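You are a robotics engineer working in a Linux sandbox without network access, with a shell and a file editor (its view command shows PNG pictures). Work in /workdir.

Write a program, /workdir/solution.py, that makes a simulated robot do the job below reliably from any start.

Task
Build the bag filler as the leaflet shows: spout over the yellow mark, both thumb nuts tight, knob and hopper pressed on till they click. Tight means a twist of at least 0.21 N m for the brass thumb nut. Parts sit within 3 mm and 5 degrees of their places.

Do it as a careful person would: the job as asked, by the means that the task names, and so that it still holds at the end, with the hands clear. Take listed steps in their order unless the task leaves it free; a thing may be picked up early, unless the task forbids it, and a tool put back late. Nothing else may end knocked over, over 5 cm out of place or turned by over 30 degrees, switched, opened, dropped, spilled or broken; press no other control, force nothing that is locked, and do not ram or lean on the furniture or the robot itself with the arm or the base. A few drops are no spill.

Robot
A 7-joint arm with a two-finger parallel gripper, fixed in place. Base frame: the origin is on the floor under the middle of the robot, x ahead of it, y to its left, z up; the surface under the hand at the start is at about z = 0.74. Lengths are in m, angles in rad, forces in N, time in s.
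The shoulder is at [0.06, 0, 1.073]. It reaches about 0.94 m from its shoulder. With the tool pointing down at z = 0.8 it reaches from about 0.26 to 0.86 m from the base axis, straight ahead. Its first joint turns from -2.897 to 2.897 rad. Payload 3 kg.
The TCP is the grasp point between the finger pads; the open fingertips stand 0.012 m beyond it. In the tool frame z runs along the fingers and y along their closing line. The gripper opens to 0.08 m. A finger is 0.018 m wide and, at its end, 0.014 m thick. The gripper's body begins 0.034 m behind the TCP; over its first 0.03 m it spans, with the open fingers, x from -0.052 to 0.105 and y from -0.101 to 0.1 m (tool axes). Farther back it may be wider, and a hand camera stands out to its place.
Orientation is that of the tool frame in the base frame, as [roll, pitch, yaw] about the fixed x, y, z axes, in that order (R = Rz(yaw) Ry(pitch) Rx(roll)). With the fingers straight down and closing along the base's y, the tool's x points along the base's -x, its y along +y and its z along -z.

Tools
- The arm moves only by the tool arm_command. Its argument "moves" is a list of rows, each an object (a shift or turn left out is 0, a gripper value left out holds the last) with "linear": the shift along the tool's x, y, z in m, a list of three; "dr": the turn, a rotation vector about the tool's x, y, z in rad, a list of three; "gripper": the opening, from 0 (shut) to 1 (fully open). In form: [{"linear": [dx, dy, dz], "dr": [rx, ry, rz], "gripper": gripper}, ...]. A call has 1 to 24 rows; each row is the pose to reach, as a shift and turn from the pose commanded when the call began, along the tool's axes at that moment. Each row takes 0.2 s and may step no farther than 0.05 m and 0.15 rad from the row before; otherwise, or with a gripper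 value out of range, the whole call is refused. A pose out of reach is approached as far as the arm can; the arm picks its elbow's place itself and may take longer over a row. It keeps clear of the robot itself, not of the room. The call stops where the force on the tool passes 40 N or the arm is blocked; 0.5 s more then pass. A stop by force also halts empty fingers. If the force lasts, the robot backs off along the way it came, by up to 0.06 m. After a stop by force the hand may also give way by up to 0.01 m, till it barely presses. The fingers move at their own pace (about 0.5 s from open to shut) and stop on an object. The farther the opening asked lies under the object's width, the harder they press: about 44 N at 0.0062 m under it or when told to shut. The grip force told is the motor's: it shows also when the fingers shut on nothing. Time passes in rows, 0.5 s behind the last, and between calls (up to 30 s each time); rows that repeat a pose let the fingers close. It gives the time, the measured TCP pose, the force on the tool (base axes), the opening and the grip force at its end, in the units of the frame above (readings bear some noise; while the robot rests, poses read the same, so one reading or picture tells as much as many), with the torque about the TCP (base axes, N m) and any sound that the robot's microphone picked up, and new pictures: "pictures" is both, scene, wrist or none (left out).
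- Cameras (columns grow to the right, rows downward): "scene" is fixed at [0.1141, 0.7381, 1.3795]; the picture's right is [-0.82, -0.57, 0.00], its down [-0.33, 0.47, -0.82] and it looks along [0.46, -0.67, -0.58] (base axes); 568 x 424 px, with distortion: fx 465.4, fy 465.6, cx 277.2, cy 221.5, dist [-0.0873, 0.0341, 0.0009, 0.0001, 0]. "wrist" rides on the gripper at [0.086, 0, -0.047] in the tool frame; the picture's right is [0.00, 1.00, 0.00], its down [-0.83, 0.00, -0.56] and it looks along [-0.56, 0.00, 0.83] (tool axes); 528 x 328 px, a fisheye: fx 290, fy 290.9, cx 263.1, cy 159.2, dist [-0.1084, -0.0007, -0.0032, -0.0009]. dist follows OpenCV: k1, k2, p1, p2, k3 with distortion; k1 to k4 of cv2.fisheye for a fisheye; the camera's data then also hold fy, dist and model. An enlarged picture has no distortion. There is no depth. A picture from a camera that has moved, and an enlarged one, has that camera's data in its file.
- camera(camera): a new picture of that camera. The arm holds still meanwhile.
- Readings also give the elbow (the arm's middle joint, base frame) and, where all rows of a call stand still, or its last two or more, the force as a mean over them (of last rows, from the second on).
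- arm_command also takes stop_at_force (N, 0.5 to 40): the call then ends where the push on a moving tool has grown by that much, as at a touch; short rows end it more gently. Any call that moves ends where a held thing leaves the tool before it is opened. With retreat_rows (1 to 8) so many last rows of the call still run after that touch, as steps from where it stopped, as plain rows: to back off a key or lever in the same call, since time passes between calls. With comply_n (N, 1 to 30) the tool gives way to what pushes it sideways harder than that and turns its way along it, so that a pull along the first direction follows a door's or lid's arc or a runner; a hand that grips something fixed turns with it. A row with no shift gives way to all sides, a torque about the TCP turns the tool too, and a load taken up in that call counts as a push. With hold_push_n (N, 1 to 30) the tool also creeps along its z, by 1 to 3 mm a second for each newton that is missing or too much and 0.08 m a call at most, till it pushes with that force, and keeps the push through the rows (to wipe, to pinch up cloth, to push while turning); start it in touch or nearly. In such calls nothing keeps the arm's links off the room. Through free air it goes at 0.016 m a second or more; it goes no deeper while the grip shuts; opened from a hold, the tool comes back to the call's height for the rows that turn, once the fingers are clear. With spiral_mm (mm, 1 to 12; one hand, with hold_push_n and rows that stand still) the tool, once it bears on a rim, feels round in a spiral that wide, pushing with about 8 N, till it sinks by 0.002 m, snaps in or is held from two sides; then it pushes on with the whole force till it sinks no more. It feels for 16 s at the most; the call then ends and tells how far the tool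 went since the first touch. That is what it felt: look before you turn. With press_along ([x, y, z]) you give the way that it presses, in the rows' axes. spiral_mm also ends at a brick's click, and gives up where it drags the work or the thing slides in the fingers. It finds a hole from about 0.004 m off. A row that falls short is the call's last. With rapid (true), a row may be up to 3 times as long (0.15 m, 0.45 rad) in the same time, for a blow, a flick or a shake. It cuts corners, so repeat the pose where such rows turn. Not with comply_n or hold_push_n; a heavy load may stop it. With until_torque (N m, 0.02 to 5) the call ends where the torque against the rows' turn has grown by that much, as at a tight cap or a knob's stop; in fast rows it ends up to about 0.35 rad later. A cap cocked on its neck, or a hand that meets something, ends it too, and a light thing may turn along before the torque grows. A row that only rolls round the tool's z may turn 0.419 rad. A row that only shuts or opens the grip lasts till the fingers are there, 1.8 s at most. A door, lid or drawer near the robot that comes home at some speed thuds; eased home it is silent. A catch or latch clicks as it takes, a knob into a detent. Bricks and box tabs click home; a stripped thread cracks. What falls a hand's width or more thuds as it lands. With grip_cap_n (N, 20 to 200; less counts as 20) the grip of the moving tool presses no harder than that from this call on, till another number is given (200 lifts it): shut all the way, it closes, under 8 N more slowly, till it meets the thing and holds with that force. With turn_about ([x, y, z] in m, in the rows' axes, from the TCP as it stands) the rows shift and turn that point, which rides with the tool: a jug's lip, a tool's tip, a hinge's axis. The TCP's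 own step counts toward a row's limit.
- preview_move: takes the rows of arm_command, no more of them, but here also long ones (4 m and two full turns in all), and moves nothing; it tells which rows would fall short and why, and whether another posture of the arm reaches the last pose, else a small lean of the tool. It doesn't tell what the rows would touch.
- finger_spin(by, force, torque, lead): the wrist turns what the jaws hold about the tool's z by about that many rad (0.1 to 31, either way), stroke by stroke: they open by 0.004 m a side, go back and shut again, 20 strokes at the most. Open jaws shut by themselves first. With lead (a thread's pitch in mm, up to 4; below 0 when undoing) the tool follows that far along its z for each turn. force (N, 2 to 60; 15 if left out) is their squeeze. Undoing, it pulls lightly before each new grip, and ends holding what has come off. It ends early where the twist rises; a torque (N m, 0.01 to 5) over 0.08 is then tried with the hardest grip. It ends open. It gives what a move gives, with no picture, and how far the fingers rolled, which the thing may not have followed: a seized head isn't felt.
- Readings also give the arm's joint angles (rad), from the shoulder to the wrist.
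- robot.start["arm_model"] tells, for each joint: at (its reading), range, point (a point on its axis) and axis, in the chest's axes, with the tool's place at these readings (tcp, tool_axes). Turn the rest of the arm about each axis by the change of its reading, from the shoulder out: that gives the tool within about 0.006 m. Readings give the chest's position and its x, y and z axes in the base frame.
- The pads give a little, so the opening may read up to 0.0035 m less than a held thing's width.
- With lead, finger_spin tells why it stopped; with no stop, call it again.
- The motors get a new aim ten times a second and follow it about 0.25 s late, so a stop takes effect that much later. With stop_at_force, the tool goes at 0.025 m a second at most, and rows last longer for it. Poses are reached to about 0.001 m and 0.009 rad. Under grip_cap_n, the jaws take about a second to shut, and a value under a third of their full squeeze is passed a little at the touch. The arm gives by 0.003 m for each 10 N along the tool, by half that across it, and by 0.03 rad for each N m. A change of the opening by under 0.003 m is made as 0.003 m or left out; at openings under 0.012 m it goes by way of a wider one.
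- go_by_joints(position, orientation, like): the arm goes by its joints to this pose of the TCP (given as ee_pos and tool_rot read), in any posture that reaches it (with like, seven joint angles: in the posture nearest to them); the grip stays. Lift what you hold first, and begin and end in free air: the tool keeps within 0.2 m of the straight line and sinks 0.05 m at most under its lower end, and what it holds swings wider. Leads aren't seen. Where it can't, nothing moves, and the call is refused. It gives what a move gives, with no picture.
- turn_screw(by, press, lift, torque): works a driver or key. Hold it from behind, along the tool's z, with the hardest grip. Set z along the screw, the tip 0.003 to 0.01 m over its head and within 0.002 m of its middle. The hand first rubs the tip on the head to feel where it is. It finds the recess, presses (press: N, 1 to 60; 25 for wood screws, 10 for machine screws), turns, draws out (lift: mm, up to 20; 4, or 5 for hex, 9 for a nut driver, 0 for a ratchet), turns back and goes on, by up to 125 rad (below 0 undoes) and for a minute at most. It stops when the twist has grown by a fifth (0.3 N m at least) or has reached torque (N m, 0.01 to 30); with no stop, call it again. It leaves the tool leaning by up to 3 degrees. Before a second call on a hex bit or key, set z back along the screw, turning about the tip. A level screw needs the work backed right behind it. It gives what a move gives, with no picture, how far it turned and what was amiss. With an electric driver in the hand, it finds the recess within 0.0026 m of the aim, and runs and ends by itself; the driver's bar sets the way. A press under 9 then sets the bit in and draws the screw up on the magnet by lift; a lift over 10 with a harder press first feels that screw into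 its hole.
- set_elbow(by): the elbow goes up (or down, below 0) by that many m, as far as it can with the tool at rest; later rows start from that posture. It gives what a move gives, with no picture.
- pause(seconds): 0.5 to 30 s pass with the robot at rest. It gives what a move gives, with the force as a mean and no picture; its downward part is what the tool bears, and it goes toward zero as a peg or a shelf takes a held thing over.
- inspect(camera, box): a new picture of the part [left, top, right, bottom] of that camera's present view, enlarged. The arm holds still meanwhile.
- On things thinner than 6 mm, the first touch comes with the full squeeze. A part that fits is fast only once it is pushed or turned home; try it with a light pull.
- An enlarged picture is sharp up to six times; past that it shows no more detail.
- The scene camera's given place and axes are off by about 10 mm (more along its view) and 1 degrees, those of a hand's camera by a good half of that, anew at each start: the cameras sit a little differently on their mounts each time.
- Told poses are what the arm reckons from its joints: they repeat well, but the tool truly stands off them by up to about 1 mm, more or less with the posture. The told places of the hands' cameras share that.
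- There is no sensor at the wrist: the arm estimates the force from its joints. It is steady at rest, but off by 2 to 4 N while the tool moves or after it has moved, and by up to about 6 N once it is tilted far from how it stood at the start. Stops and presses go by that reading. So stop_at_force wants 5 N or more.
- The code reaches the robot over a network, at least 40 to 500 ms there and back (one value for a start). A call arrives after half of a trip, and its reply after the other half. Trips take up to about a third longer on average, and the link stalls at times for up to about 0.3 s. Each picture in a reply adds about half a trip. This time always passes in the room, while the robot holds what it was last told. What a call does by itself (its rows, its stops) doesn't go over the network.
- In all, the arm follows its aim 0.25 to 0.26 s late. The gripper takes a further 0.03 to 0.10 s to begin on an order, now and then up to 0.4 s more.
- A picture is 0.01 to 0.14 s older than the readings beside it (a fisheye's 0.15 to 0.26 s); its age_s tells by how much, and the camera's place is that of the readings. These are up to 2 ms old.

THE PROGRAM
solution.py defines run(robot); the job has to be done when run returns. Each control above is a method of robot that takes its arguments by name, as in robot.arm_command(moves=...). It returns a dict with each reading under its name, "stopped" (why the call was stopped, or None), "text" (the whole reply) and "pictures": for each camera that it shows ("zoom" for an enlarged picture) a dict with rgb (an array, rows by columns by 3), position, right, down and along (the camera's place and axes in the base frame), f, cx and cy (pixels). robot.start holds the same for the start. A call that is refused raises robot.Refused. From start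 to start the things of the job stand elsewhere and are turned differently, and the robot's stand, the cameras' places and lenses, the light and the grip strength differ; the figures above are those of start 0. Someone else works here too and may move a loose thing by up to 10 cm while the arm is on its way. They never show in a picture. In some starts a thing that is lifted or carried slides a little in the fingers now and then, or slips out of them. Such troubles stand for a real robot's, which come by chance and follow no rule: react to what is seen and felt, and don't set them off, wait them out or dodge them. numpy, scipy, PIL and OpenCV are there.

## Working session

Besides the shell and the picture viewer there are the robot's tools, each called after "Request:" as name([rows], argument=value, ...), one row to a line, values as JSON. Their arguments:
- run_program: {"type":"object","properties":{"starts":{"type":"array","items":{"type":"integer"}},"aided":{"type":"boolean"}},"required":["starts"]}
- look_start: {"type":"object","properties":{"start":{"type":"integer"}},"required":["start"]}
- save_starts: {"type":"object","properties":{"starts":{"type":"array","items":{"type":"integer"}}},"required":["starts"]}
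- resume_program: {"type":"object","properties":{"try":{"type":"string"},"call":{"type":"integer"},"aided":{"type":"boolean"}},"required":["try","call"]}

Start 0 reads:
clock: 0.0
ee_pos: [0.5117, -0.1104, 1.0422]
tool_rot: [3.142, -0.002, -3.141]
force: [0.0, 0.0, 0.0]
ft_torque: [0.0, 0.0, 0.0]
width: 0.08
gripper_force: 0.1
joint angles: [0.124, -0.227, -0.353, 2.386, -0.094, 0.972, -0.168]
elbow: [0.068, -0.028, 1.3981]
chest position: [-0.0001, 0.0002, 1.0728]
chest axes: [[1.0, 0.0, 0.0], [0.0, 1.0, 0.0], [0.0, 0.0, 1.0]]
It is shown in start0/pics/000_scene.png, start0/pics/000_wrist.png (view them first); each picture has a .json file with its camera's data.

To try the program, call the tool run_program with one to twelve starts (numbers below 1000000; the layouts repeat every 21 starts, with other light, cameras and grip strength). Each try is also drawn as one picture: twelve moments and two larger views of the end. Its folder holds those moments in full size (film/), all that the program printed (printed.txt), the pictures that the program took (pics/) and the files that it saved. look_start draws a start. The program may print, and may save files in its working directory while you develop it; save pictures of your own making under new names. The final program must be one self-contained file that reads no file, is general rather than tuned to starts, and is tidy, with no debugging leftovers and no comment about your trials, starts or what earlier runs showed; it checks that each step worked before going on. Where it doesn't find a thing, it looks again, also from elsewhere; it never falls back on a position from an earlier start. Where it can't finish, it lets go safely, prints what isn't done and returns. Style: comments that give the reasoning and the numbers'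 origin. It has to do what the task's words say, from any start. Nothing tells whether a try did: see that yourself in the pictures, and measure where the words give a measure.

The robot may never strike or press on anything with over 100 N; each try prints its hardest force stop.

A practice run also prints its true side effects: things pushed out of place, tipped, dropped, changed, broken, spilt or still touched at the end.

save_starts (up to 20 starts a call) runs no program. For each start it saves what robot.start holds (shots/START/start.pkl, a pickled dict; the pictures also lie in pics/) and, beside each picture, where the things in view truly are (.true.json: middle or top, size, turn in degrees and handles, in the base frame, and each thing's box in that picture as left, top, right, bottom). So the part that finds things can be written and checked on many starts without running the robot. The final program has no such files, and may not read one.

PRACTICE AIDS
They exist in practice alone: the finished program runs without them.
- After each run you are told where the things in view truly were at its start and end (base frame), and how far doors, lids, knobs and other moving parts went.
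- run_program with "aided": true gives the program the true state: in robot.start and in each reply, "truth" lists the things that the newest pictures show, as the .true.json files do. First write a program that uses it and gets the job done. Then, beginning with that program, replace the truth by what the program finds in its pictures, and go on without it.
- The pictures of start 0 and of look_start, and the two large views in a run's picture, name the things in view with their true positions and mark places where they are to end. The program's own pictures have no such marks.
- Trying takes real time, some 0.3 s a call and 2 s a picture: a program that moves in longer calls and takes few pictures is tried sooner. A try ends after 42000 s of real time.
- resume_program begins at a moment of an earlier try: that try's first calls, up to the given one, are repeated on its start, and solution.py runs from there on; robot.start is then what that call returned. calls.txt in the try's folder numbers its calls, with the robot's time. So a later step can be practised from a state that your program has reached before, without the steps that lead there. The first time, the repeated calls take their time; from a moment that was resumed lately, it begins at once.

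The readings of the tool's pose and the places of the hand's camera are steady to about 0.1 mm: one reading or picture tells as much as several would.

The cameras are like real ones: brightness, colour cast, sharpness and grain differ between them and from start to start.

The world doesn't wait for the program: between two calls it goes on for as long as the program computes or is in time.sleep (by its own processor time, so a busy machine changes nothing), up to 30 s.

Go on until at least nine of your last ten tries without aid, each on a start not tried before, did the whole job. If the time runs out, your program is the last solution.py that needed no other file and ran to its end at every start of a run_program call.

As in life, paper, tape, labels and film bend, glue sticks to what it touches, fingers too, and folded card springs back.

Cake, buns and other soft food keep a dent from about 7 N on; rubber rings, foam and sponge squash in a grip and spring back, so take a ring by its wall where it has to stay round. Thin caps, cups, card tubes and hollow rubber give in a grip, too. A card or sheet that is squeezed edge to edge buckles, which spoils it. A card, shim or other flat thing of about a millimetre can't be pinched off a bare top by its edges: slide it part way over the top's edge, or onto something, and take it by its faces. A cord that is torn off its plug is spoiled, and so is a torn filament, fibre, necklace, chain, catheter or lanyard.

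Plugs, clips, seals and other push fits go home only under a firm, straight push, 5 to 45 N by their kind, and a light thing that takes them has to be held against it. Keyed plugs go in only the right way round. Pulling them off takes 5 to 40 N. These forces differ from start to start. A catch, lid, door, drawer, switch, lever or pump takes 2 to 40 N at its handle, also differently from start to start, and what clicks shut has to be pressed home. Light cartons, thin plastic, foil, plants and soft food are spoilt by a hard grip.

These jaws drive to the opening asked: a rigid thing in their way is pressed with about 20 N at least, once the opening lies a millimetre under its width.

```bash
cd /workdir; ls -laR . | head -50; cat start0/pics/*.json; nproc; python3 -c "import cv2, scipy, numpy; print(cv2.__version__, scipy.__version__, numpy.__version__)"
```

```text
.:
total 16
drwxr-xr-x  4 agent agent 4096 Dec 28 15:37 .
drwxr-xr-x 22 root  root  4096 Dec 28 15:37 ..
drwxr-xr-x  2 agent agent 4096 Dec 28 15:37 pics
drwxr-xr-x  3 agent agent 4096 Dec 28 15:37 start0

./pics:
total 8
drwxr-xr-x 2 agent agent 4096 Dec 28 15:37 .
drwxr-xr-x 4 agent agent 4096 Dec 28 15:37 ..

./start0:
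total 12
drwxr-xr-x 3 agent agent 4096 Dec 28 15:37 .
drwxr-xr-x 4 agent agent 4096 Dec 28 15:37 ..
drwxr-xr-x 2 agent agent 4096 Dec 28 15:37 pics

./start0/pics:
total 612
drwxr-xr-x 2 agent agent   4096 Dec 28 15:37 .
drwxr-xr-x 3 agent agent   4096 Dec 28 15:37 ..
-rw-r--r-- 1 agent agent    275 Jan  1  1970 000_scene.json
-rw-r--r-- 1 agent agent 361453 Jan  1  1970 000_scene.png
-rw-r--r-- 1 agent agent    277 Jan  1  1970 000_wrist.json
-rw-r--r-- 1 agent agent 245707 Jan  1  1970 000_wrist.png
{"position": [0.1141, 0.7381, 1.3795], "right": [-0.8241, -0.5664, 0.0], "down": [-0.326, 0.4743, -0.8178], "along": [0.4632, -0.674, -0.5755], "f": 465.4, "cx": 277.2, "cy": 221.5, "fy": 465.6, "dist": [-0.0873, 0.0341, 0.0009, 0.0001, 0], "model": "radial", "age_s": 0.111}{"position": [0.4258, -0.1107, 1.0894], "right": [0.0005, 1.0, -0.0003], "down": [0.8277, -0.0003, 0.5612], "along": [0.5612, -0.0005, -0.8277], "f": 290.0, "cx": 263.1, "cy": 159.2, "fy": 290.9, "dist": [-0.1084, -0.0007, -0.0032, -0.0009], "model": "fisheye", "age_s": 0.239}2
4.12.0 1.16.1 2.3.5
```

View /workdir/start0/pics/000_scene.png

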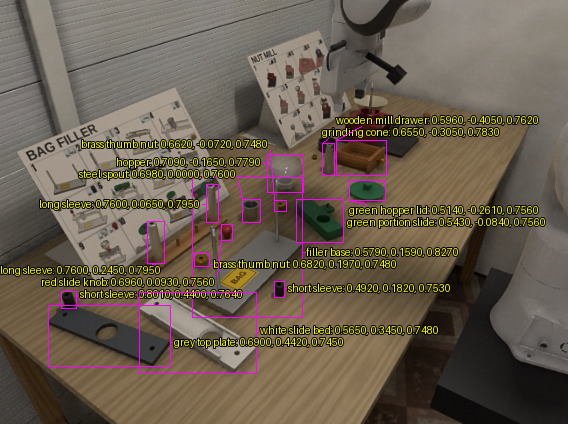

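View /workdir/start0/pics/000_wrist.png

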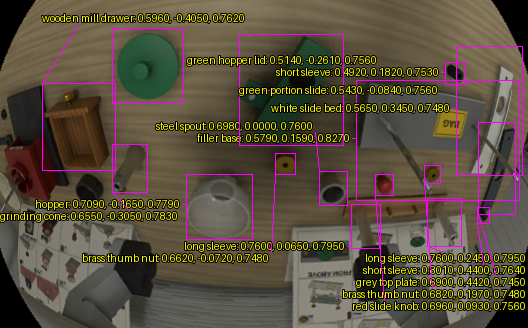

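Request:
save_starts(starts=[0,1,2,3,4,5,6,7,8,9,10,11,12,13,14,15,16,17,18,19])

```text
shots/0: start.pkl, pics/000_scene.true.json, pics/000_wrist.true.json
shots/1: start.pkl, pics/000_scene.true.json, pics/000_wrist.true.json
shots/2: start.pkl, pics/000_scene.true.json, pics/000_wrist.true.json
shots/3: start.pkl, pics/000_scene.true.json, pics/000_wrist.true.json
shots/4: start.pkl, pics/000_scene.true.json, pics/000_wrist.true.json
shots/5: start.pkl, pics/000_scene.true.json, pics/000_wrist.true.json
shots/6: start.pkl, pics/000_scene.true.json, pics/000_wrist.true.json
shots/7: start.pkl, pics/000_scene.true.json, pics/000_wrist.true.json
shots/8: start.pkl, pics/000_scene.true.json, pics/000_wrist.true.json
shots/9: start.pkl, pics/000_scene.true.json, pics/000_wrist.true.json
shots/10: start.pkl, pics/000_scene.true.json, pics/000_wrist.true.json
shots/11: start.pkl, pics/000_scene.true.json, pics/000_wrist.true.json
shots/12: start.pkl, pics/000_scene.true.json, pics/000_wrist.true.json
shots/13: start.pkl, pics/000_scene.true.json, pics/000_wrist.true.json
shots/14: start.pkl, pics/000_scene.true.json, pics/000_wrist.true.json
shots/15: start.pkl, pics/000_scene.true.json, pics/000_wrist.true.json
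shots/16: start.pkl, pics/000_scene.true.json, pics/000_wrist.true.json
shots/17: start.pkl, pics/000_scene.true.json, pics/000_wrist.true.json
shots/18: start.pkl, pics/000_scene.true.json, pics/000_wrist.true.json
shots/19: start.pkl, pics/000_scene.true.json, pics/000_wrist.true.json
```

```bash
cd /workdir; cat > solution.py <<'E'
import numpy as np
def run(robot):
    print({k:v for k,v in robot.start.items() if k!='pictures'})
    for box in ([10,80,240,290],[20,130,130,230],[110,85,220,185],[50,190,170,290],[130,150,250,250],[170,140,400,330],[30,260,280,390],[240,20,430,190]):
        r=robot.inspect(camera='scene',box=box)
        print(r['text'], r['pictures']['zoom']['rgb'].shape, {k:v for k,v in r['pictures']['zoom'].items() if k!='rgb'})
E
```

```text
(no output)
```

Request:
run_program(starts=[0], aided=true)

```text
start 0: the program ran to its end; ended at 1 s after 8 calls; force stops 0; side effects: none; picture: runs/002_start0/film.png
truly, at the start (base frame, m): filler base middle [0.579, 0.159, 0.827], turned -89.0 degrees; long sleeve middle [0.76, 0.245, 0.795], turned 90.0 degrees; short sleeve middle [0.801, 0.44, 0.764], turned 34.0 degrees; long sleeve middle [0.76, 0.065, 0.795], turned 90.0 degrees; short sleeve middle [0.492, 0.182, 0.753], turned 154.0 degrees; white slide bed middle [0.565, 0.345, 0.748], turned -2.0 degrees; steel spout middle [0.698, 0.0, 0.76], turned 95.0 degrees; green portion slide middle [0.543, -0.084, 0.756], turned -27.0 degrees; grey top plate middle [0.69, 0.442, 0.745], turned 11.0 degrees; green hopper lid middle [0.514, -0.261, 0.756], turned -48.0 degrees; brass thumb nut middle [0.682, 0.197, 0.748], turned -133.0 degrees; brass thumb nut middle [0.662, -0.072, 0.748], turned -15.0 degrees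; red slide knob middle [0.696, 0.093, 0.756], turned 82.0 degrees; hopper middle [0.709, -0.165, 0.779], turned -175.0 degrees; grinding cone middle [0.655, -0.305, 0.783], turned -90.0 degrees; wooden mill drawer middle [0.596, -0.405, 0.762], turned -90.0 degrees
truly, at the end (base frame, m): filler base middle [0.579, 0.159, 0.827], turned -89.0 degrees; long sleeve middle [0.76, 0.245, 0.795], turned 90.0 degrees; short sleeve middle [0.801, 0.44, 0.764], turned 34.0 degrees; long sleeve middle [0.76, 0.065, 0.795], turned 90.0 degrees; short sleeve middle [0.492, 0.182, 0.753], turned 154.0 degrees; white slide bed middle [0.565, 0.345, 0.748], turned -2.0 degrees; steel spout middle [0.698, 0.0, 0.76], turned 95.0 degrees; green portion slide middle [0.543, -0.084, 0.756], turned -27.0 degrees; grey top plate middle [0.69, 0.442, 0.745], turned 11.0 degrees; green hopper lid middle [0.514, -0.261, 0.756], turned -48.0 degrees; brass thumb nut middle [0.682, 0.197, 0.748], turned -133.0 degrees; brass thumb nut middle [0.662, -0.072, 0.748], turned -15.0 degrees; red slide knob middle [0.696, 0.093, 0.756], turned 82.0 degrees; hopper middle [0.709, -0.165, 0.779], turned -175.0 degrees; grinding cone middle [0.655, -0.305, 0.783], turned -90.0 degrees; wooden mill drawer middle [0.596, -0.405, 0.762], turned -90.0 degrees
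, False, False], 'tcp': [0.5116, -0.1104, -0.0308], 'tool_axes': [[-1.0, -0.0002, 0.001], [-0.0002, 1.0, 0.0001], [-0.001, 0.0001, -1.0]]}}
1.94 times; it has an f, cx and cy of its own (421, 568, 3) {'position': array([0.1141, 0.7381, 1.3795]), 'right': array([-0.8241, -0.5664,  0.    ]), 'down': array([-0.326 ,  0.4743, -0.8178]), 'along': array([ 0.4632, -0.674 , -0.5755]), 'f': 904.3, 'cx': 588.6, 'cy': 284.6, 'age_s': 0.137}
4.10 times; it has an f, cx and cy of its own (421, 568, 3) {'position': array([0.1141, 0.7381, 1.3795]), 'right': array([-0.8241, -0.5664,  0.    ]), 'down': array([-0.326 ,  0.4743, -0.8178]), 'along': array([ 0.4632, -0.674 , -0.5755]), 'f': 1906.5, 'cx': 1129.8, 'cy': 386.0, 'age_s': 0.113}
4.11 times; it has an f, cx and cy of its own (421, 568, 3) {'position': array([0.1141, 0.7381, 1.3795]), 'right': array([-0.8241, -0.5664,  0.    ]), 'down': array([-0.326 ,  0.4743, -0.8178]), 'along': array([ 0.4632, -0.674 , -0.5755]), 'f': 1911.3, 'cx': 751.3, 'cy': 571.2, 'age_s': 0.133}
4.13 times; it has an f, cx and cy of its own (421, 568, 3) {'position': array([0.1141, 0.7381, 1.3795]), 'right': array([-0.8241, -0.5664,  0.    ]), 'down': array([-0.326 ,  0.4743, -0.8178]), 'along': array([ 0.4632, -0.674 , -0.5755]), 'f': 1921.3, 'cx': 985.3, 'cy': 132.9, 'age_s': 0.109}
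4.17 times; it has an f, cx and cy of its own (421, 568, 3) {'position': array([0.1141, 0.7381, 1.3795]), 'right': array([-0.8241, -0.5664,  0.    ]), 'down': array([-0.326 ,  0.4743, -0.8178]), 'along': array([ 0.4632, -0.674 , -0.5755]), 'f': 1941.4, 'cx': 651.0, 'cy': 301.4, 'age_s': 0.108}
2.20 times; it has an f, cx and cy of its own (421, 568, 3) {'position': array([0.1141, 0.7381, 1.3795]), 'right': array([-0.8241, -0.5664,  0.    ]), 'down': array([-0.326 ,  0.4743, -0.8178]), 'along': array([ 0.4632, -0.674 , -0.5755]), 'f': 1022.1, 'cx': 266.4, 'cy': 180.6, 'age_s': 0.118}
2.20 times; it has an f, cx and cy of its own (421, 568, 3) {'position': array([0.1141, 0.7381, 1.3795]), 'right': array([-0.8241, -0.5664,  0.    ]), 'down': array([-0.326 ,  0.4743, -0.8178]), 'along': array([ 0.4632, -0.674 , -0.5755]), 'f': 1024.6, 'cx': 561.7, 'cy': -23.1, 'age_s': 0.127}
2.41 times; it has an f, cx and cy of its own (421, 568, 3) {'position': array([0.1141, 0.7381, 1.3795]), 'right': array([-0.8241, -0.5664,  0.    ]), 'down': array([-0.326 ,  0.4743, -0.8178]), 'along': array([ 0.4632, -0.674 , -0.5755]), 'f': 1119.5, 'cx': 141.0, 'cy': 496.9, 'age_s': 0.137}
```

```bash
cd /workdir; ls runs/* runs/*/pics; cat runs/002_start0/printed.txt | head -5; cat shots/0/pics/000_scene.true.json
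```

```text
runs/002_start0:
calls.txt
film
film.png
pics
printed.txt
solution.py

runs/002_start0/pics:
000_scene.json
000_scene.png
000_wrist.json
000_wrist.png
001_zoom.json
001_zoom.png
002_zoom.json
002_zoom.png
003_zoom.json
003_zoom.png
004_zoom.json
004_zoom.png
005_zoom.json
005_zoom.png
006_zoom.json
006_zoom.png
007_zoom.json
007_zoom.png
008_zoom.json
008_zoom.png
{'stopped': None, 'text': 'clock: 0.0\nee_pos: [0.5117, -0.1104, 1.0422]\ntool_rot: [3.142, -0.002, -3.141]\nforce: [0.0, 0.0, 0.0]\nft_torque: [0.0, 0.0, 0.0]\nwidth: 0.08\ngripper_force: 0.1\njoint angles: [0.124, -0.227, -0.353, 2.386, -0.094, 0.972, -0.168]\nelbow: [0.068, -0.028, 1.3981]\nchest position: [-0.0001, 0.0002, 1.0728]\nchest axes: [[1.0, 0.0, 0.0], [0.0, 1.0, 0.0], [0.0, 0.0, 1.0]]', 'clock': 0.0, 'ee_pos': [0.5117, -0.1104, 1.0422], 'tool_rot': [3.142, -0.002, -3.141], 'force': [0.0, 0.0, 0.0], 'ft_torque': [0.0, 0.0, 0.0], 'width': 0.08, 'gripper_force': 0.1, 'joint angles': [0.124, -0.227, -0.353, 2.386, -0.094, 0.972, -0.168], 'elbow': [0.068, -0.028, 1.3981], 'chest position': [-0.0001, 0.0002, 1.0728], 'chest axes': [[1.0, 0.0, 0.0], [0.0, 1.0, 0.0], [0.0, 0.0, 1.0]], 'truth': [{'name': 'filler base', 'centre': [0.579, 0.159, 0.827], 'size': [0.25, 0.1, 0.174], 'yaw': -89.0, 'tilt': 0, 'foot_top_z': [0.74, 0.914]}, {'name': 'long sleeve', 'centre': [0.76, 0.245, 0.795], 'size': [0.02, 0.02, 0.095], 'yaw': 90.0, 'tilt': 0, 'foot_top_z': [0.748, 0.843]}, {'name': 'short sleeve', 'centre': [0.801, 0.44, 0.764], 'size': [0.02, 0.02, 0.027], 'yaw': 34.0, 'tilt': 0, 'foot_top_z': [0.75, 0.777]}, {'name': 'long sleeve', 'centre': [0.76, 0.065, 0.795], 'size': [0.02, 0.02, 0.095], 'yaw': 90.0, 'tilt': 0, 'foot_top_z': [0.748, 0.843]}, {'name': 'short sleeve', 'centre': [0.492, 0.182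, 0.753], 'size': [0.02, 0.02, 0.027], 'yaw': 154.0, 'tilt': 0, 'foot_top_z': [0.74, 0.767]}, {'name': 'white slide bed', 'centre': [0.565, 0.345, 0.748], 'size': [0.236, 0.056, 0.016], 'yaw': -2.0, 'tilt': 0, 'foot_top_z': [0.74, 0.756]}, {'name': 'steel spout', 'centre': [0.698, 0.0, 0.76], 'size': [0.041, 0.041, 0.04], 'yaw': 95.0, 'tilt': 0, 'foot_top_z': [0.74, 0.779]}, {'name': 'green portion slide', 'centre': [0.543, -0.084, 0.756], 'size': [0.139, 0.078, 0.032], 'yaw': -27.0, 'tilt': 0, 'foot_top_z': [0.74, 0.772]}, {'name': 'grey top plate', 'centre': [0.69, 0.442, 0.745], 'size': [0.236, 0.052, 0.01], 'yaw': 11.0, 'tilt': 0, 'foot_top_z': [0.74, 0.75]}, {'name': 'green hopper lid', 'centre': [0.514, -0.261, 0.756], 'size': [0.094, 0.094, 0.032], 'yaw': -48.0, 'tilt': 0, 'foot_top_z': [0.74, 0.772]}, {'name': 'brass thumb nut', 'centre': [0.682, 0.197, 0.748], 'size': [0.03, 0.03, 0.016], 'yaw': -133.0, 'tilt': 0, 'foot_top_z': [0.74, 0.756]}, {'name': 'brass thumb nut', 'centre': [0.662, -0.072, 0.748], 'size': [0.03, 0.03, 0.016], 'yaw': -15.0, 'tilt': 0, 'foot_top_z': [0.74, 0.756]}, {'name': 'red slide knob', 'centre': [0.696, 0.093, 0.756], 'size': [0.027, 0.027, 0.032], 'yaw': 82.0, 'tilt': 0, 'foot_top_z': [0.74, 0.771]}, {'name': 'hopper', 'centre': [0.709, -0.165, 0.779], 'size': [0.09, 0.088, 0.078], 'yaw': -175.0, 'tilt': 0, 'foot_top_z': [0.74, 0.818]}, {'name': 'grinding cone', 'centre': [0.655, -0.305, 0.783], 'size': [0.033, 0.031, 0.086], 'yaw': -90.0, 'tilt': 0, 'foot_top_z': [0.74, 0.827]}, {'name': 'wooden mill drawer', 'centre': [0.596, -0.405, 0.762], 'size': [0.108, 0.129, 0.045], 'yaw': -90.0, 'tilt': 0, 'foot_top_z': [0.74, 0.785]}], 'arm_model': {'at': [0.12374, -0.22619, -0.35221, 2.38552, -0.0939, 0.97197, -0.16738], 'range': [[-2.86234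, 2.86234], [-1.72788, 1.72788], [-2.86234, 2.86234], [0.10472, 3.03687], [-2.86234, 2.86234], [-0.57596, 3.12414], [-3.64774, 2.07694]], 'point': [[0.06, 0.0, 0.0], [0.06, 0.0, 0.0], [-0.0103, -0.0087, 0.308], [0.0681, -0.0277, 0.3253], [0.4251, -0.0957, 0.1763], [0.4251, -0.0957, 0.1763], [0.5117, -0.1104, 0.0692]], 'axis': [[0.0, 0.0, 1.0], [-0.1234, 0.9924, 0.0], [-0.2225, -0.0277, 0.9745], [0.2178, 0.9729, 0.0773], [0.8139, -0.1373, -0.5646], [0.1663, 0.9861, -0.0001], [-0.001, 0.0001, -1.0]], 'slides': [False, False, False, False, False, False, False], 'tcp': [0.5116, -0.1104, -0.0308], 'tool_axes': [[-1.0, -0.0002, 0.001], [-0.0002, 1.0, 0.0001], [-0.001, 0.0001, -1.0]]}}
1.94 times; it has an f, cx and cy of its own (421, 568, 3) {'position': array([0.1141, 0.7381, 1.3795]), 'right': array([-0.8241, -0.5664,  0.    ]), 'down': array([-0.326 ,  0.4743, -0.8178]), 'along': array([ 0.4632, -0.674 , -0.5755]), 'f': 904.3, 'cx': 588.6, 'cy': 284.6, 'age_s': 0.137}
4.10 times; it has an f, cx and cy of its own (421, 568, 3) {'position': array([0.1141, 0.7381, 1.3795]), 'right': array([-0.8241, -0.5664,  0.    ]), 'down': array([-0.326 ,  0.4743, -0.8178]), 'along': array([ 0.4632, -0.674 , -0.5755]), 'f': 1906.5, 'cx': 1129.8, 'cy': 386.0, 'age_s': 0.113}
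4.11 times; it has an f, cx and cy of its own (421, 568, 3) {'position': array([0.1141, 0.7381, 1.3795]), 'right': array([-0.8241, -0.5664,  0.    ]), 'down': array([-0.326 ,  0.4743, -0.8178]), 'along': array([ 0.4632, -0.674 , -0.5755]), 'f': 1911.3, 'cx': 751.3, 'cy': 571.2, 'age_s': 0.133}
4.13 times; it has an f, cx and cy of its own (421, 568, 3) {'position': array([0.1141, 0.7381, 1.3795]), 'right': array([-0.8241, -0.5664,  0.    ]), 'down': array([-0.326 ,  0.4743, -0.8178]), 'along': array([ 0.4632, -0.674 , -0.5755]), 'f': 1921.3, 'cx': 985.3, 'cy': 132.9, 'age_s': 0.109}
{"time_s": 0.0, "things": [{"name": "filler base", "centre": [0.579, 0.159, 0.827], "size": [0.25, 0.1, 0.174], "yaw": -89.0, "tilt": 0, "foot_top_z": [0.74, 0.914], "box": [192, 177, 302, 317]}, {"name": "long sleeve", "centre": [0.76, 0.245, 0.795], "size": [0.02, 0.02, 0.095], "yaw": 90.0, "tilt": 0, "foot_top_z": [0.748, 0.843], "box": [147, 221, 164, 263]}, {"name": "short sleeve", "centre": [0.801, 0.44, 0.764], "size": [0.02, 0.02, 0.027], "yaw": 34.0, "tilt": 0, "foot_top_z": [0.75, 0.777], "box": [61, 291, 76, 308]}, {"name": "long sleeve", "centre": [0.76, 0.065, 0.795], "size": [0.02, 0.02, 0.095], "yaw": 90.0, "tilt": 0, "foot_top_z": [0.748, 0.843], "box": [206, 184, 218, 222]}, {"name": "short sleeve", "centre": [0.492, 0.182, 0.753], "size": [0.02, 0.02, 0.027], "yaw": 154.0, "tilt": 0, "foot_top_z": [0.74, 0.767], "box": [274, 281, 284, 297]}, {"name": "white slide bed", "centre": [0.565, 0.345, 0.748], "size": [0.236, 0.056, 0.016], "yaw": -2.0, "tilt": 0, "foot_top_z": [0.74, 0.756], "box": [139, 292, 256, 373]}, {"name": "steel spout", "centre": [0.698, 0.0, 0.76], "size": [0.041, 0.041, 0.04], "yaw": 95.0, "tilt": 0, "foot_top_z": [0.74, 0.779], "box": [242, 199, 260, 222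]}, {"name": "green portion slide", "centre": [0.543, -0.084, 0.756], "size": [0.139, 0.078, 0.032], "yaw": -27.0, "tilt": 0, "foot_top_z": [0.74, 0.772], "box": [296, 199, 343, 242]}, {"name": "grey top plate", "centre": [0.69, 0.442, 0.745], "size": [0.236, 0.052, 0.01], "yaw": 11.0, "tilt": 0, "foot_top_z": [0.74, 0.75], "box": [48, 305, 170, 366]}, {"name": "green hopper lid", "centre": [0.514, -0.261, 0.756], "size": [0.094, 0.094, 0.032], "yaw": -48.0, "tilt": 0, "foot_top_z": [0.74, 0.772], "box": [349, 180, 385, 200]}, {"name": "brass thumb nut", "centre": [0.682, 0.197, 0.748], "size": [0.03, 0.03, 0.016], "yaw": -133.0, "tilt": 0, "foot_top_z": [0.74, 0.756], "box": [194, 253, 209, 266]}, {"name": "brass thumb nut", "centre": [0.662, -0.072, 0.748], "size": [0.03, 0.03, 0.016], "yaw": -15.0, "tilt": 0, "foot_top_z": [0.74, 0.756], "box": [274, 200, 286, 211]}, {"name": "red slide knob", "centre": [0.696, 0.093, 0.756], "size": [0.027, 0.027, 0.032], "yaw": 82.0, "tilt": 0, "foot_top_z": [0.74, 0.771], "box": [221, 224, 232, 240]}, {"name": "hopper", "centre": [0.709, -0.165, 0.779], "size": [0.09, 0.088, 0.078], "yaw": -175.0, "tilt": 0, "foot_top_z": [0.74, 0.818], "box": [267, 154, 303, 192]}, {"name": "grinding cone", "centre": [0.655, -0.305, 0.783], "size": [0.033, 0.031, 0.086], "yaw": -90.0, "tilt": 0, "foot_top_z": [0.74, 0.827], "box": [322, 143, 334, 175]}, {"name": "wooden mill drawer", "centre": [0.596, -0.405, 0.762], "size": [0.108, 0.129, 0.045], "yaw": -90.0, "tilt": 0, "foot_top_z": [0.74, 0.785], "box": [336, 140, 386, 175]}]}
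```

View /workdir/runs/002_start0/pics/001_zoom.png

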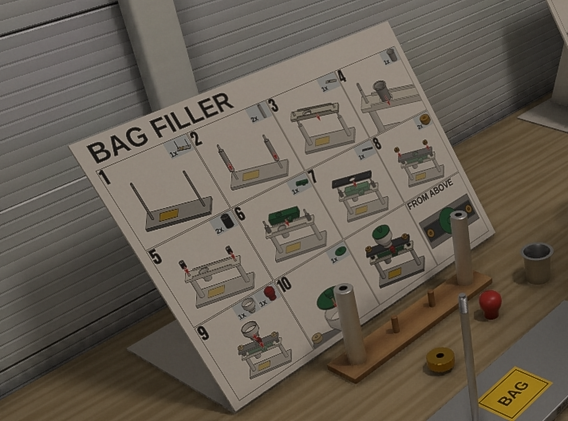

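View /workdir/runs/002_start0/pics/006_zoom.png

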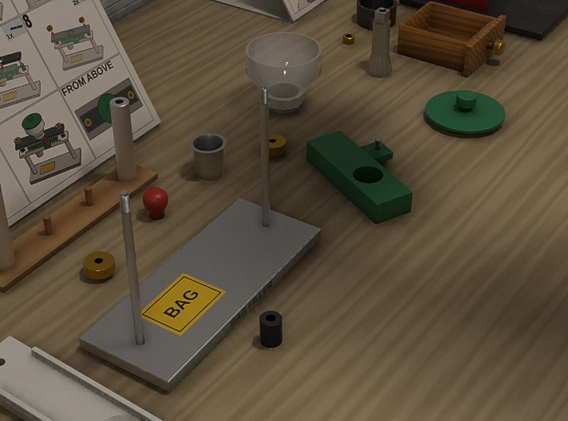

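View /workdir/runs/002_start0/pics/007_zoom.png

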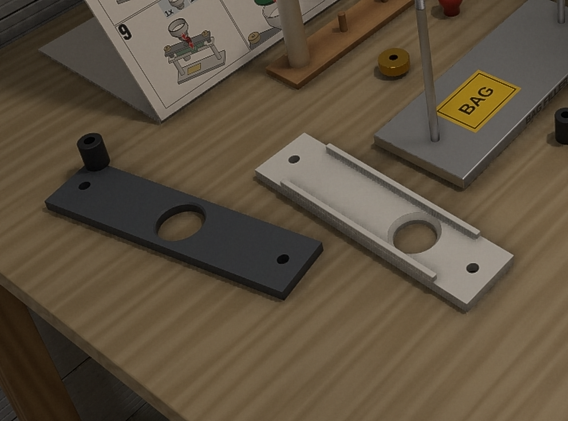

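```bash
cd /workdir; cat > ana.py <<'E'
import json,pickle,glob,numpy as np
for s in range(20):
    d=pickle.load(open(f'shots/{s}/start.pkl','rb'))
    th={}
    a=json.load(open(f'shots/{s}/pics/000_scene.true.json'))['things']
    b=json.load(open(f'shots/{s}/pics/000_wrist.true.json'))['things']
    for t in a+b: th[(t['name'],tuple(t['centre']))]=t
    print('---',s,d['ee_pos'],d['tool_rot'],np.round(d['pictures']['scene']['position'],3),np.round(d['pictures']['scene']['along'],2),d['pictures']['scene']['rgb'].shape,d['pictures']['wrist']['rgb'].shape,d['pictures']['wrist']['f'])
    for k,t in sorted(th.items()):
        print('   ',t['name'],t['centre'],t['size'],t['yaw'],t['tilt'],t['foot_top_z'], '' if t in a or any(x['centre']==t['centre'] for x in a) else 'NOT IN SCENE')
E
python3 ana.py | head -150
python3 - <<'E'
from PIL import Image
for k in range(0,20,6):
    ims=[Image.open(f'/workdir/shots/{s}/pics/000_scene.png') for s in range(k,min(k+6,20))]
    M=Image.new('RGB',(568*3,424*2))
    for i,im in enumerate(ims): M.paste(im,(568*(i%3),424*(i//3)))
    M.save(f'/workdir/pics/scenes{k}.png')
E
```

```text
--- 0 [0.5117, -0.1104, 1.0422] [3.142, -0.002, -3.141] [0.114 0.738 1.38 ] [ 0.46 -0.67 -0.58] (424, 568, 3) (328, 528, 3) 290.0
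    brass thumb nut [0.662, -0.072, 0.748] [0.03, 0.03, 0.016] -15.0 0 [0.74, 0.756] 
    brass thumb nut [0.682, 0.197, 0.748] [0.03, 0.03, 0.016] -133.0 0 [0.74, 0.756] 
    filler base [0.579, 0.159, 0.827] [0.25, 0.1, 0.174] -89.0 0 [0.74, 0.914] 
    green hopper lid [0.514, -0.261, 0.756] [0.094, 0.094, 0.032] -48.0 0 [0.74, 0.772] 
    green portion slide [0.543, -0.084, 0.756] [0.139, 0.078, 0.032] -27.0 0 [0.74, 0.772] 
    grey top plate [0.69, 0.442, 0.745] [0.236, 0.052, 0.01] 11.0 0 [0.74, 0.75] 
    grinding cone [0.655, -0.305, 0.783] [0.033, 0.031, 0.086] -90.0 0 [0.74, 0.827] 
    hopper [0.709, -0.165, 0.779] [0.09, 0.088, 0.078] -175.0 0 [0.74, 0.818] 
    long sleeve [0.76, 0.065, 0.795] [0.02, 0.02, 0.095] 90.0 0 [0.748, 0.843] 
    long sleeve [0.76, 0.245, 0.795] [0.02, 0.02, 0.095] 90.0 0 [0.748, 0.843] 
    red slide knob [0.696, 0.093, 0.756] [0.027, 0.027, 0.032] 82.0 0 [0.74, 0.771] 
    short sleeve [0.492, 0.182, 0.753] [0.02, 0.02, 0.027] 154.0 0 [0.74, 0.767] 
    short sleeve [0.801, 0.44, 0.764] [0.02, 0.02, 0.027] 34.0 0 [0.75, 0.777] 
    steel spout [0.698, 0.0, 0.76] [0.041, 0.041, 0.04] 95.0 0 [0.74, 0.779] 
    white slide bed [0.565, 0.345, 0.748] [0.236, 0.056, 0.016] -2.0 0 [0.74, 0.756] 
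    wooden mill drawer [0.596, -0.405, 0.762] [0.108, 0.129, 0.045] -90.0 0 [0.74, 0.785] 
--- 1 [0.4597, 0.1564, 1.0045] [3.141, 0.002, 3.141] [0.21  0.858 1.481] [ 0.32 -0.66 -0.68] (424, 568, 3) (328, 528, 3) 290.0
    brass thumb nut [0.666, 0.177, 0.748] [0.03, 0.03, 0.016] -19.0 0 [0.74, 0.756] 
    brass thumb nut [0.672, 0.275, 0.748] [0.03, 0.03, 0.016] 73.0 0 [0.74, 0.756] 
    filler base [0.575, 0.255, 0.827] [0.25, 0.1, 0.174] -90.0 0 [0.74, 0.914] 
    green hopper lid [0.462, -0.095, 0.756] [0.094, 0.094, 0.032] -128.0 0 [0.74, 0.772] 
    green portion slide [0.598, 0.057, 0.756] [0.139, 0.078, 0.032] 179.0 0 [0.74, 0.771] 
    grey top plate [0.702, 0.567, 0.745] [0.236, 0.052, 0.01] -17.0 0 [0.74, 0.75] 
    hopper [0.748, 0.054, 0.779] [0.09, 0.088, 0.078] 170.0 0 [0.74, 0.818] 
    long sleeve [0.746, 0.344, 0.795] [0.02, 0.02, 0.095] 94.0 0 [0.748, 0.843] 
    long sleeve [0.759, 0.164, 0.795] [0.02, 0.02, 0.095] 94.0 0 [0.748, 0.843] 
    peg board [0.752, 0.254, 0.755] [0.23, 0.044, 0.03] -86.0 0 [0.74, 0.77] 
    red slide knob [0.346, 0.15, 0.756] [0.027, 0.027, 0.032] -16.0 0 [0.74, 0.771] 
    short sleeve [0.426, 0.225, 0.753] [0.02, 0.02, 0.027] 65.0 0 [0.74, 0.767] 
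    short sleeve [0.442, 0.285, 0.753] [0.02, 0.02, 0.027] -88.0 0 [0.74, 0.767] 
    steel spout [0.68, -0.124, 0.76] [0.041, 0.041, 0.04] -147.0 0 [0.74, 0.779] 
    white slide bed [0.605, 0.436, 0.748] [0.236, 0.056, 0.016] -6.0 0 [0.74, 0.756] 
--- 2 [0.4228, 0.3674, 1.0052] [-3.142, 0.0, -3.14] [-0.318  0.691  1.497] [ 0.67 -0.2  -0.72] (424, 568, 3) (328, 528, 3) 290.0
    brass thumb nut [0.409, 0.564, 0.748] [0.03, 0.03, 0.016] 139.0 0 [0.74, 0.756] 
    brass thumb nut [0.654, 0.499, 0.748] [0.03, 0.03, 0.016] 144.0 0 [0.74, 0.756] 
    filler base [0.305, 0.481, 0.827] [0.25, 0.1, 0.174] -45.0 0 [0.74, 0.914] 
    green hopper lid [0.652, 0.273, 0.756] [0.094, 0.094, 0.032] -49.0 0 [0.74, 0.772] 
    green portion slide [0.538, 0.355, 0.756] [0.139, 0.078, 0.032] 52.0 0 [0.74, 0.771] 
    grey top plate [0.184, 0.771, 0.745] [0.236, 0.052, 0.01] 65.0 0 [0.74, 0.75] 
    grinding cone [0.75, 0.247, 0.783] [0.033, 0.031, 0.086] -45.0 0 [0.74, 0.827] 
    hopper [0.738, 0.418, 0.779] [0.09, 0.088, 0.078] -172.0 0 [0.74, 0.818] 
    long sleeve [0.416, 0.701, 0.795] [0.02, 0.02, 0.095] 130.0 0 [0.748, 0.843] 
    long sleeve [0.533, 0.564, 0.795] [0.02, 0.02, 0.095] 130.0 0 [0.748, 0.843] 
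    peg board [0.475, 0.632, 0.755] [0.23, 0.044, 0.03] -50.0 0 [0.74, 0.77] 
    red slide knob [0.308, 0.625, 0.756] [0.027, 0.027, 0.032] 118.0 0 [0.74, 0.771] 
    short sleeve [0.367, 0.628, 0.753] [0.02, 0.02, 0.027] 127.0 0 [0.74, 0.767] 
    short sleeve [0.444, 0.477, 0.753] [0.02, 0.02, 0.027] 53.0 0 [0.74, 0.767] 
    steel spout [0.49, 0.435, 0.76] [0.041, 0.041, 0.04] -47.0 0 [0.74, 0.779] 
    white slide bed [0.265, 0.687, 0.748] [0.236, 0.056, 0.016] 43.0 0 [0.74, 0.756] 
--- 3 [0.0991, -0.4194, 0.9884] [3.14, 0.0, -3.139] [0.722 0.444 1.456] [-0.25 -0.71 -0.66] (424, 568, 3) (328, 528, 3) 290.0
    brass thumb nut [0.584, -0.388, 0.748] [0.03, 0.03, 0.016] 26.0 0 [0.74, 0.756] 
    brass thumb nut [0.653, -0.263, 0.748] [0.03, 0.03, 0.016] 130.0 0 [0.74, 0.756] 
    filler base [0.511, -0.156, 0.827] [0.25, 0.1, 0.174] 145.0 0 [0.74, 0.914] 
    green hopper lid [0.189, -0.485, 0.756] [0.094, 0.094, 0.032] -51.0 0 [0.74, 0.772] 
    green portion slide [0.355, -0.396, 0.756] [0.139, 0.078, 0.032] -52.0 0 [0.74, 0.772] 
    grey top plate [0.83, -0.057, 0.745] [0.236, 0.052, 0.01] -44.0 0 [0.74, 0.75] 
    grinding cone [0.283, -0.643, 0.783] [0.033, 0.031, 0.086] -135.0 0 [0.74, 0.827] 
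    hopper [0.447, -0.534, 0.779] [0.09, 0.088, 0.078] 27.0 0 [0.74, 0.818] 
    long sleeve [0.637, -0.435, 0.795] [0.02, 0.02, 0.095] 48.0 0 [0.748, 0.843] 
    long sleeve [0.757, -0.3, 0.795] [0.02, 0.02, 0.095] 48.0 0 [0.748, 0.843] 
    red slide knob [0.31, -0.538, 0.756] [0.027, 0.027, 0.032] 146.0 0 [0.74, 0.771] 
    short sleeve [0.716, -0.33, 0.761] [0.02, 0.02, 0.027] 78.0 0 [0.748, 0.775] 
    short sleeve [0.771, -0.198, 0.753] [0.02, 0.02, 0.027] -102.0 0 [0.74, 0.767] 
    steel spout [0.538, -0.339, 0.76] [0.041, 0.041, 0.04] 145.0 0 [0.74, 0.779] 
    white slide bed [0.658, -0.054, 0.748] [0.236, 0.056, 0.016] -54.0 0 [0.74, 0.756] 
    wooden mill drawer [0.17, -0.672, 0.762] [0.108, 0.129, 0.045] -135.0 0 [0.74, 0.785] 
--- 4 [0.452, 0.2029, 1.0908] [-3.141, -0.002, 3.142] [-0.056 -0.416  1.361] [ 0.68  0.49 -0.55] (424, 568, 3) (328, 528, 3) 290.0
    brass thumb nut [0.417, 0.144, 0.748] [0.03, 0.03, 0.016] -100.0 0 [0.74, 0.756] 
    brass thumb nut [0.689, 0.059, 0.748] [0.03, 0.03, 0.016] -34.0 0 [0.74, 0.756] 
    filler base [0.575, 0.155, 0.827] [0.25, 0.1, 0.174] -90.0 0 [0.74, 0.914] 
    green hopper lid [0.41, -0.109, 0.756] [0.094, 0.094, 0.032] -105.0 0 [0.74, 0.772] 
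    green portion slide [0.605, -0.028, 0.756] [0.139, 0.078, 0.032] -3.0 0 [0.74, 0.771] 
    grey top plate [0.649, 0.45, 0.745] [0.236, 0.052, 0.01] 2.0 0 [0.74, 0.75] 
    hopper [0.742, -0.059, 0.779] [0.09, 0.088, 0.078] 88.0 0 [0.74, 0.818] 
    long sleeve [0.753, 0.061, 0.795] [0.02, 0.02, 0.095] 88.0 0 [0.748, 0.843] 
    long sleeve [0.76, 0.241, 0.795] [0.02, 0.02, 0.095] 88.0 0 [0.748, 0.843] 
    red slide knob [0.741, -0.183, 0.756] [0.027, 0.027, 0.032] 180.0 0 [0.74, 0.771] 
    short sleeve [0.664, 0.2, 0.753] [0.02, 0.02, 0.027] 109.0 0 [0.74, 0.767] 
    short sleeve [0.671, 0.261, 0.753] [0.02, 0.02, 0.027] 15.0 0 [0.74, 0.767] 
    steel spout [0.684, -0.204, 0.76] [0.041, 0.041, 0.04] -21.0 0 [0.74, 0.779] 
    white slide bed [0.597, 0.343, 0.748] [0.236, 0.056, 0.016] -4.0 0 [0.74, 0.756] 
--- 5 [0.3976, -0.1741, 1.0629] [-3.141, 0.0, 3.141] [0.152 0.823 1.56 ] [ 0.37 -0.58 -0.72] (424, 568, 3) (328, 528, 3) 290.0
    brass thumb nut [0.668, 0.263, 0.748] [0.03, 0.03, 0.016] 110.0 0 [0.74, 0.756] 
    brass thumb nut [0.682, 0.092, 0.748] [0.03, 0.03, 0.016] -18.0 0 [0.74, 0.756] 
    filler base [0.573, 0.205, 0.827] [0.25, 0.1, 0.174] -89.0 0 [0.74, 0.914] 
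    green hopper lid [0.403, -0.014, 0.756] [0.094, 0.094, 0.032] 79.0 0 [0.74, 0.772] 
    green portion slide [0.616, -0.034, 0.756] [0.139, 0.078, 0.032] 9.0 0 [0.74, 0.772] 
    grey top plate [0.574, 0.517, 0.745] [0.236, 0.052, 0.01] -17.0 0 [0.74, 0.75] 
    grinding cone [0.655, -0.255, 0.783] [0.033, 0.031, 0.086] -90.0 0 [0.74, 0.827] 
    hopper [0.762, -0.164, 0.779] [0.09, 0.088, 0.078] -160.0 0 [0.74, 0.818] 
    long sleeve [0.743, 0.109, 0.795] [0.02, 0.02, 0.095] 89.0 0 [0.748, 0.843] 
    long sleeve [0.745, 0.289, 0.795] [0.02, 0.02, 0.095] 89.0 0 [0.748, 0.843] 
    red slide knob [0.468, 0.148, 0.756] [0.027, 0.027, 0.032] -1.0 0 [0.74, 0.771] 
    short sleeve [0.58, 0.468, 0.749] [0.02, 0.02, 0.027] 149.0 90 [0.736, 0.762] 
    short sleeve [0.762, 0.374, 0.753] [0.02, 0.02, 0.027] 36.0 0 [0.74, 0.767] 
    steel spout [0.739, -0.014, 0.76] [0.041, 0.041, 0.04] -9.0 0 [0.74, 0.779] 
    white slide bed [0.581, 0.381, 0.748] [0.236, 0.056, 0.016] -1.0 0 [0.74, 0.756] 
    wooden mill drawer [0.596, -0.355, 0.762] [0.108, 0.129, 0.045] -90.0 0 [0.74, 0.785] 
--- 6 [0.4197, 0.2435, 1.0872] [3.142, 0.0, -3.14] [0.372 0.822 1.579] [ 0.2  -0.58 -0.79] (424, 568, 3) (328, 528, 3) 290.0
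    brass thumb nut [0.441, 0.312, 0.748] [0.03, 0.03, 0.016] 70.0 0 [0.74, 0.756] 
    brass thumb nut [0.71, 0.132, 0.748] [0.03, 0.03, 0.016] -128.0 0 [0.74, 0.756] 
    filler base [0.575, 0.305, 0.827] [0.25, 0.1, 0.174] -90.0 0 [0.74, 0.914] 
    green hopper lid [0.54, -0.067, 0.756] [0.094, 0.094, 0.032] -129.0 0 [0.74, 0.772] 
    green portion slide [0.525, 0.093, 0.756] [0.139, 0.078, 0.032] 4.0 0 [0.74, 0.771] 
    grey top plate [0.679, 0.619, 0.745] [0.236, 0.052, 0.01] 4.0 0 [0.74, 0.75] 
    hopper [0.772, 0.015, 0.779] [0.09, 0.088, 0.078] 10.0 0 [0.74, 0.818] 
    long sleeve [0.77, 0.42, 0.795] [0.02, 0.02, 0.095] 91.0 0 [0.748, 0.843] 
    long sleeve [0.774, 0.24, 0.795] [0.02, 0.02, 0.095] 91.0 0 [0.748, 0.843] 
    red slide knob [0.477, 0.425, 0.756] [0.027, 0.027, 0.032] -147.0 0 [0.74, 0.771] 
    short sleeve [0.635, 0.665, 0.753] [0.02, 0.02, 0.027] -2.0 0 [0.74, 0.767] 
    short sleeve [0.705, 0.185, 0.753] [0.02, 0.02, 0.027] -179.0 0 [0.74, 0.767] 
    steel spout [0.681, 0.292, 0.76] [0.041, 0.041, 0.04] -127.0 0 [0.74, 0.779] 
    white slide bed [0.606, 0.523, 0.748] [0.236, 0.056, 0.016] -8.0 0 [0.74, 0.756] 
--- 7 [0.4495, -0.0072, 1.031] [3.142, -0.002, -3.142] [0.199 0.767 1.392] [ 0.33 -0.71 -0.62] (424, 568, 3) (328, 528, 3) 290.0
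    brass thumb nut [0.692, 0.203, 0.748] [0.03, 0.03, 0.016] -176.0 0 [0.74, 0.756] 
    brass thumb nut [0.743, 0.33, 0.748] [0.03, 0.03, 0.016] -13.0 0 [0.74, 0.756] 
    filler base [0.574, 0.105, 0.827] [0.25, 0.1, 0.174] -92.0 0 [0.74, 0.914] 
    green hopper lid [0.516, -0.225, 0.756] [0.094, 0.094, 0.032] 12.0 0 [0.74, 0.772] 
    green portion slide [0.527, -0.085, 0.756] [0.139, 0.078, 0.032] 3.0 0 [0.74, 0.772] 
    grey top plate [0.61, 0.416, 0.745] [0.236, 0.052, 0.01] 8.0 0 [0.74, 0.75] 
    hopper [0.739, -0.21, 0.779] [0.09, 0.088, 0.078] -45.0 0 [0.74, 0.818] 
    long sleeve [0.751, 0.184, 0.795] [0.02, 0.02, 0.095] 98.0 0 [0.748, 0.843] 
    long sleeve [0.777, 0.006, 0.795] [0.02, 0.02, 0.095] 98.0 0 [0.748, 0.843] 
    peg board [0.764, 0.095, 0.755] [0.23, 0.044, 0.03] -82.0 0 [0.74, 0.77] 
    red slide knob [0.756, -0.084, 0.756] [0.027, 0.027, 0.032] 156.0 0 [0.74, 0.771] 
    short sleeve [0.467, 0.016, 0.753] [0.02, 0.02, 0.027] 18.0 0 [0.74, 0.767] 
    short sleeve [0.629, 0.432, 0.764] [0.02, 0.02, 0.027] -71.0 0 [0.75, 0.777] 
    steel spout [0.671, 0.004, 0.76] [0.041, 0.041, 0.04] 110.0 0 [0.74, 0.779] 
    white slide bed [0.553, 0.308, 0.748] [0.236, 0.056, 0.016] 174.0 0 [0.74, 0.756] 
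--- 8 [0.4183, -0.1704, 1.0623] [-3.142, 0.0, -3.14] [0.065 0.899 1.731] [ 0.39 -0.61 -0.69] (424, 568, 3) (328, 528, 3) 290.0
    brass thumb nut [0.715, 0.247, 0.748] [0.03, 0.03, 0.016] 101.0 0 [0.74, 0.756] 
    brass thumb nut [0.753, -0.102, 0.748] [0.03, 0.03, 0.016] -38.0 0 [0.74, 0.756] 
    filler base [0.574, 0.111, 0.827] [0.25, 0.1, 0.174] -93.0 0 [0.74, 0.914] 
    green hopper lid [0.65, -0.22, 0.756] [0.094, 0.094, 0.032] -14.0 0 [0.74, 0.772] 
    green portion slide [0.641, -0.105, 0.756] [0.139, 0.078, 0.032] 2.0 0 [0.74, 0.771] 
    grey top plate [0.555, 0.433, 0.745] [0.236, 0.052, 0.01] -3.0 0 [0.74, 0.75] 
    grinding cone [0.655, -0.355, 0.783] [0.033, 0.031, 0.086] -90.0 0 [0.74, 0.827] 
    hopper [0.8, -0.239, 0.779] [0.09, 0.088, 0.078] 67.0 0 [0.74, 0.818] 
    long sleeve [0.754, 0.181, 0.795] [0.02, 0.02, 0.095] 94.0 0 [0.748, 0.843] 
    long sleeve [0.768, 0.002, 0.795] [0.02, 0.02, 0.095] 94.0 0 [0.748, 0.843] 
    red slide knob [0.398, 0.01, 0.756] [0.027, 0.027, 0.032] 141.0 0 [0.74, 0.771] 
    short sleeve [0.695, 0.135, 0.753] [0.02, 0.02, 0.027] 51.0 0 [0.74, 0.767] 
    short sleeve [0.769, 0.252, 0.753] [0.02, 0.02, 0.027] 67.0 0 [0.74, 0.767] 
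    steel spout [0.679, -0.018, 0.76] [0.041, 0.041, 0.04] 92.0 0 [0.74, 0.779] 
    white slide bed [0.668, 0.332, 0.748] [0.236, 0.056, 0.016] -3.0 0 [0.74, 0.756] 
--- 9 [0.4012, 0.0877, 1.0712] [-3.141, 0.002, -3.142] [0.259 0.762 1.452] [ 0.31 -0.64 -0.7 ] (424, 568, 3) (328, 528, 3) 290.0
    brass thumb nut [0.466, 0.098, 0.748] [0.03, 0.03, 0.016] -45.0 0 [0.74, 0.756] 
    brass thumb nut [0.531, -0.009, 0.748] [0.03, 0.03, 0.016] 91.0 0 [0.74, 0.756] 
    filler base [0.638, 0.148, 0.827] [0.25, 0.1, 0.174] -87.0 0 [0.74, 0.914] Traceback (most recent call last):
  File "/workdir/ana.py", line 10, in <module>
    print('   ',t['name'],t['centre'],t['size'],t['yaw'],t['tilt'],t['foot_top_z'], '' if t in a or any(x['centre']==t['centre'] for x in a) else 'NOT IN SCENE')
    ~~~~~^^^^^^^^^^^^^^^^^^^^^^^^^^^^^^^^^^^^^^^^^^^^^^^^^^^^^^^^^^^^^^^^^^^^^^^^^^^^^^^^^^^^^^^^^^^^^^^^^^^^^^^^^^^^^^^^^^^^^^^^^^^^^^^^^^^^^^^^^^^^^^^^^^^^^^^^
BrokenPipeError: [Errno 32] Broken pipe
```

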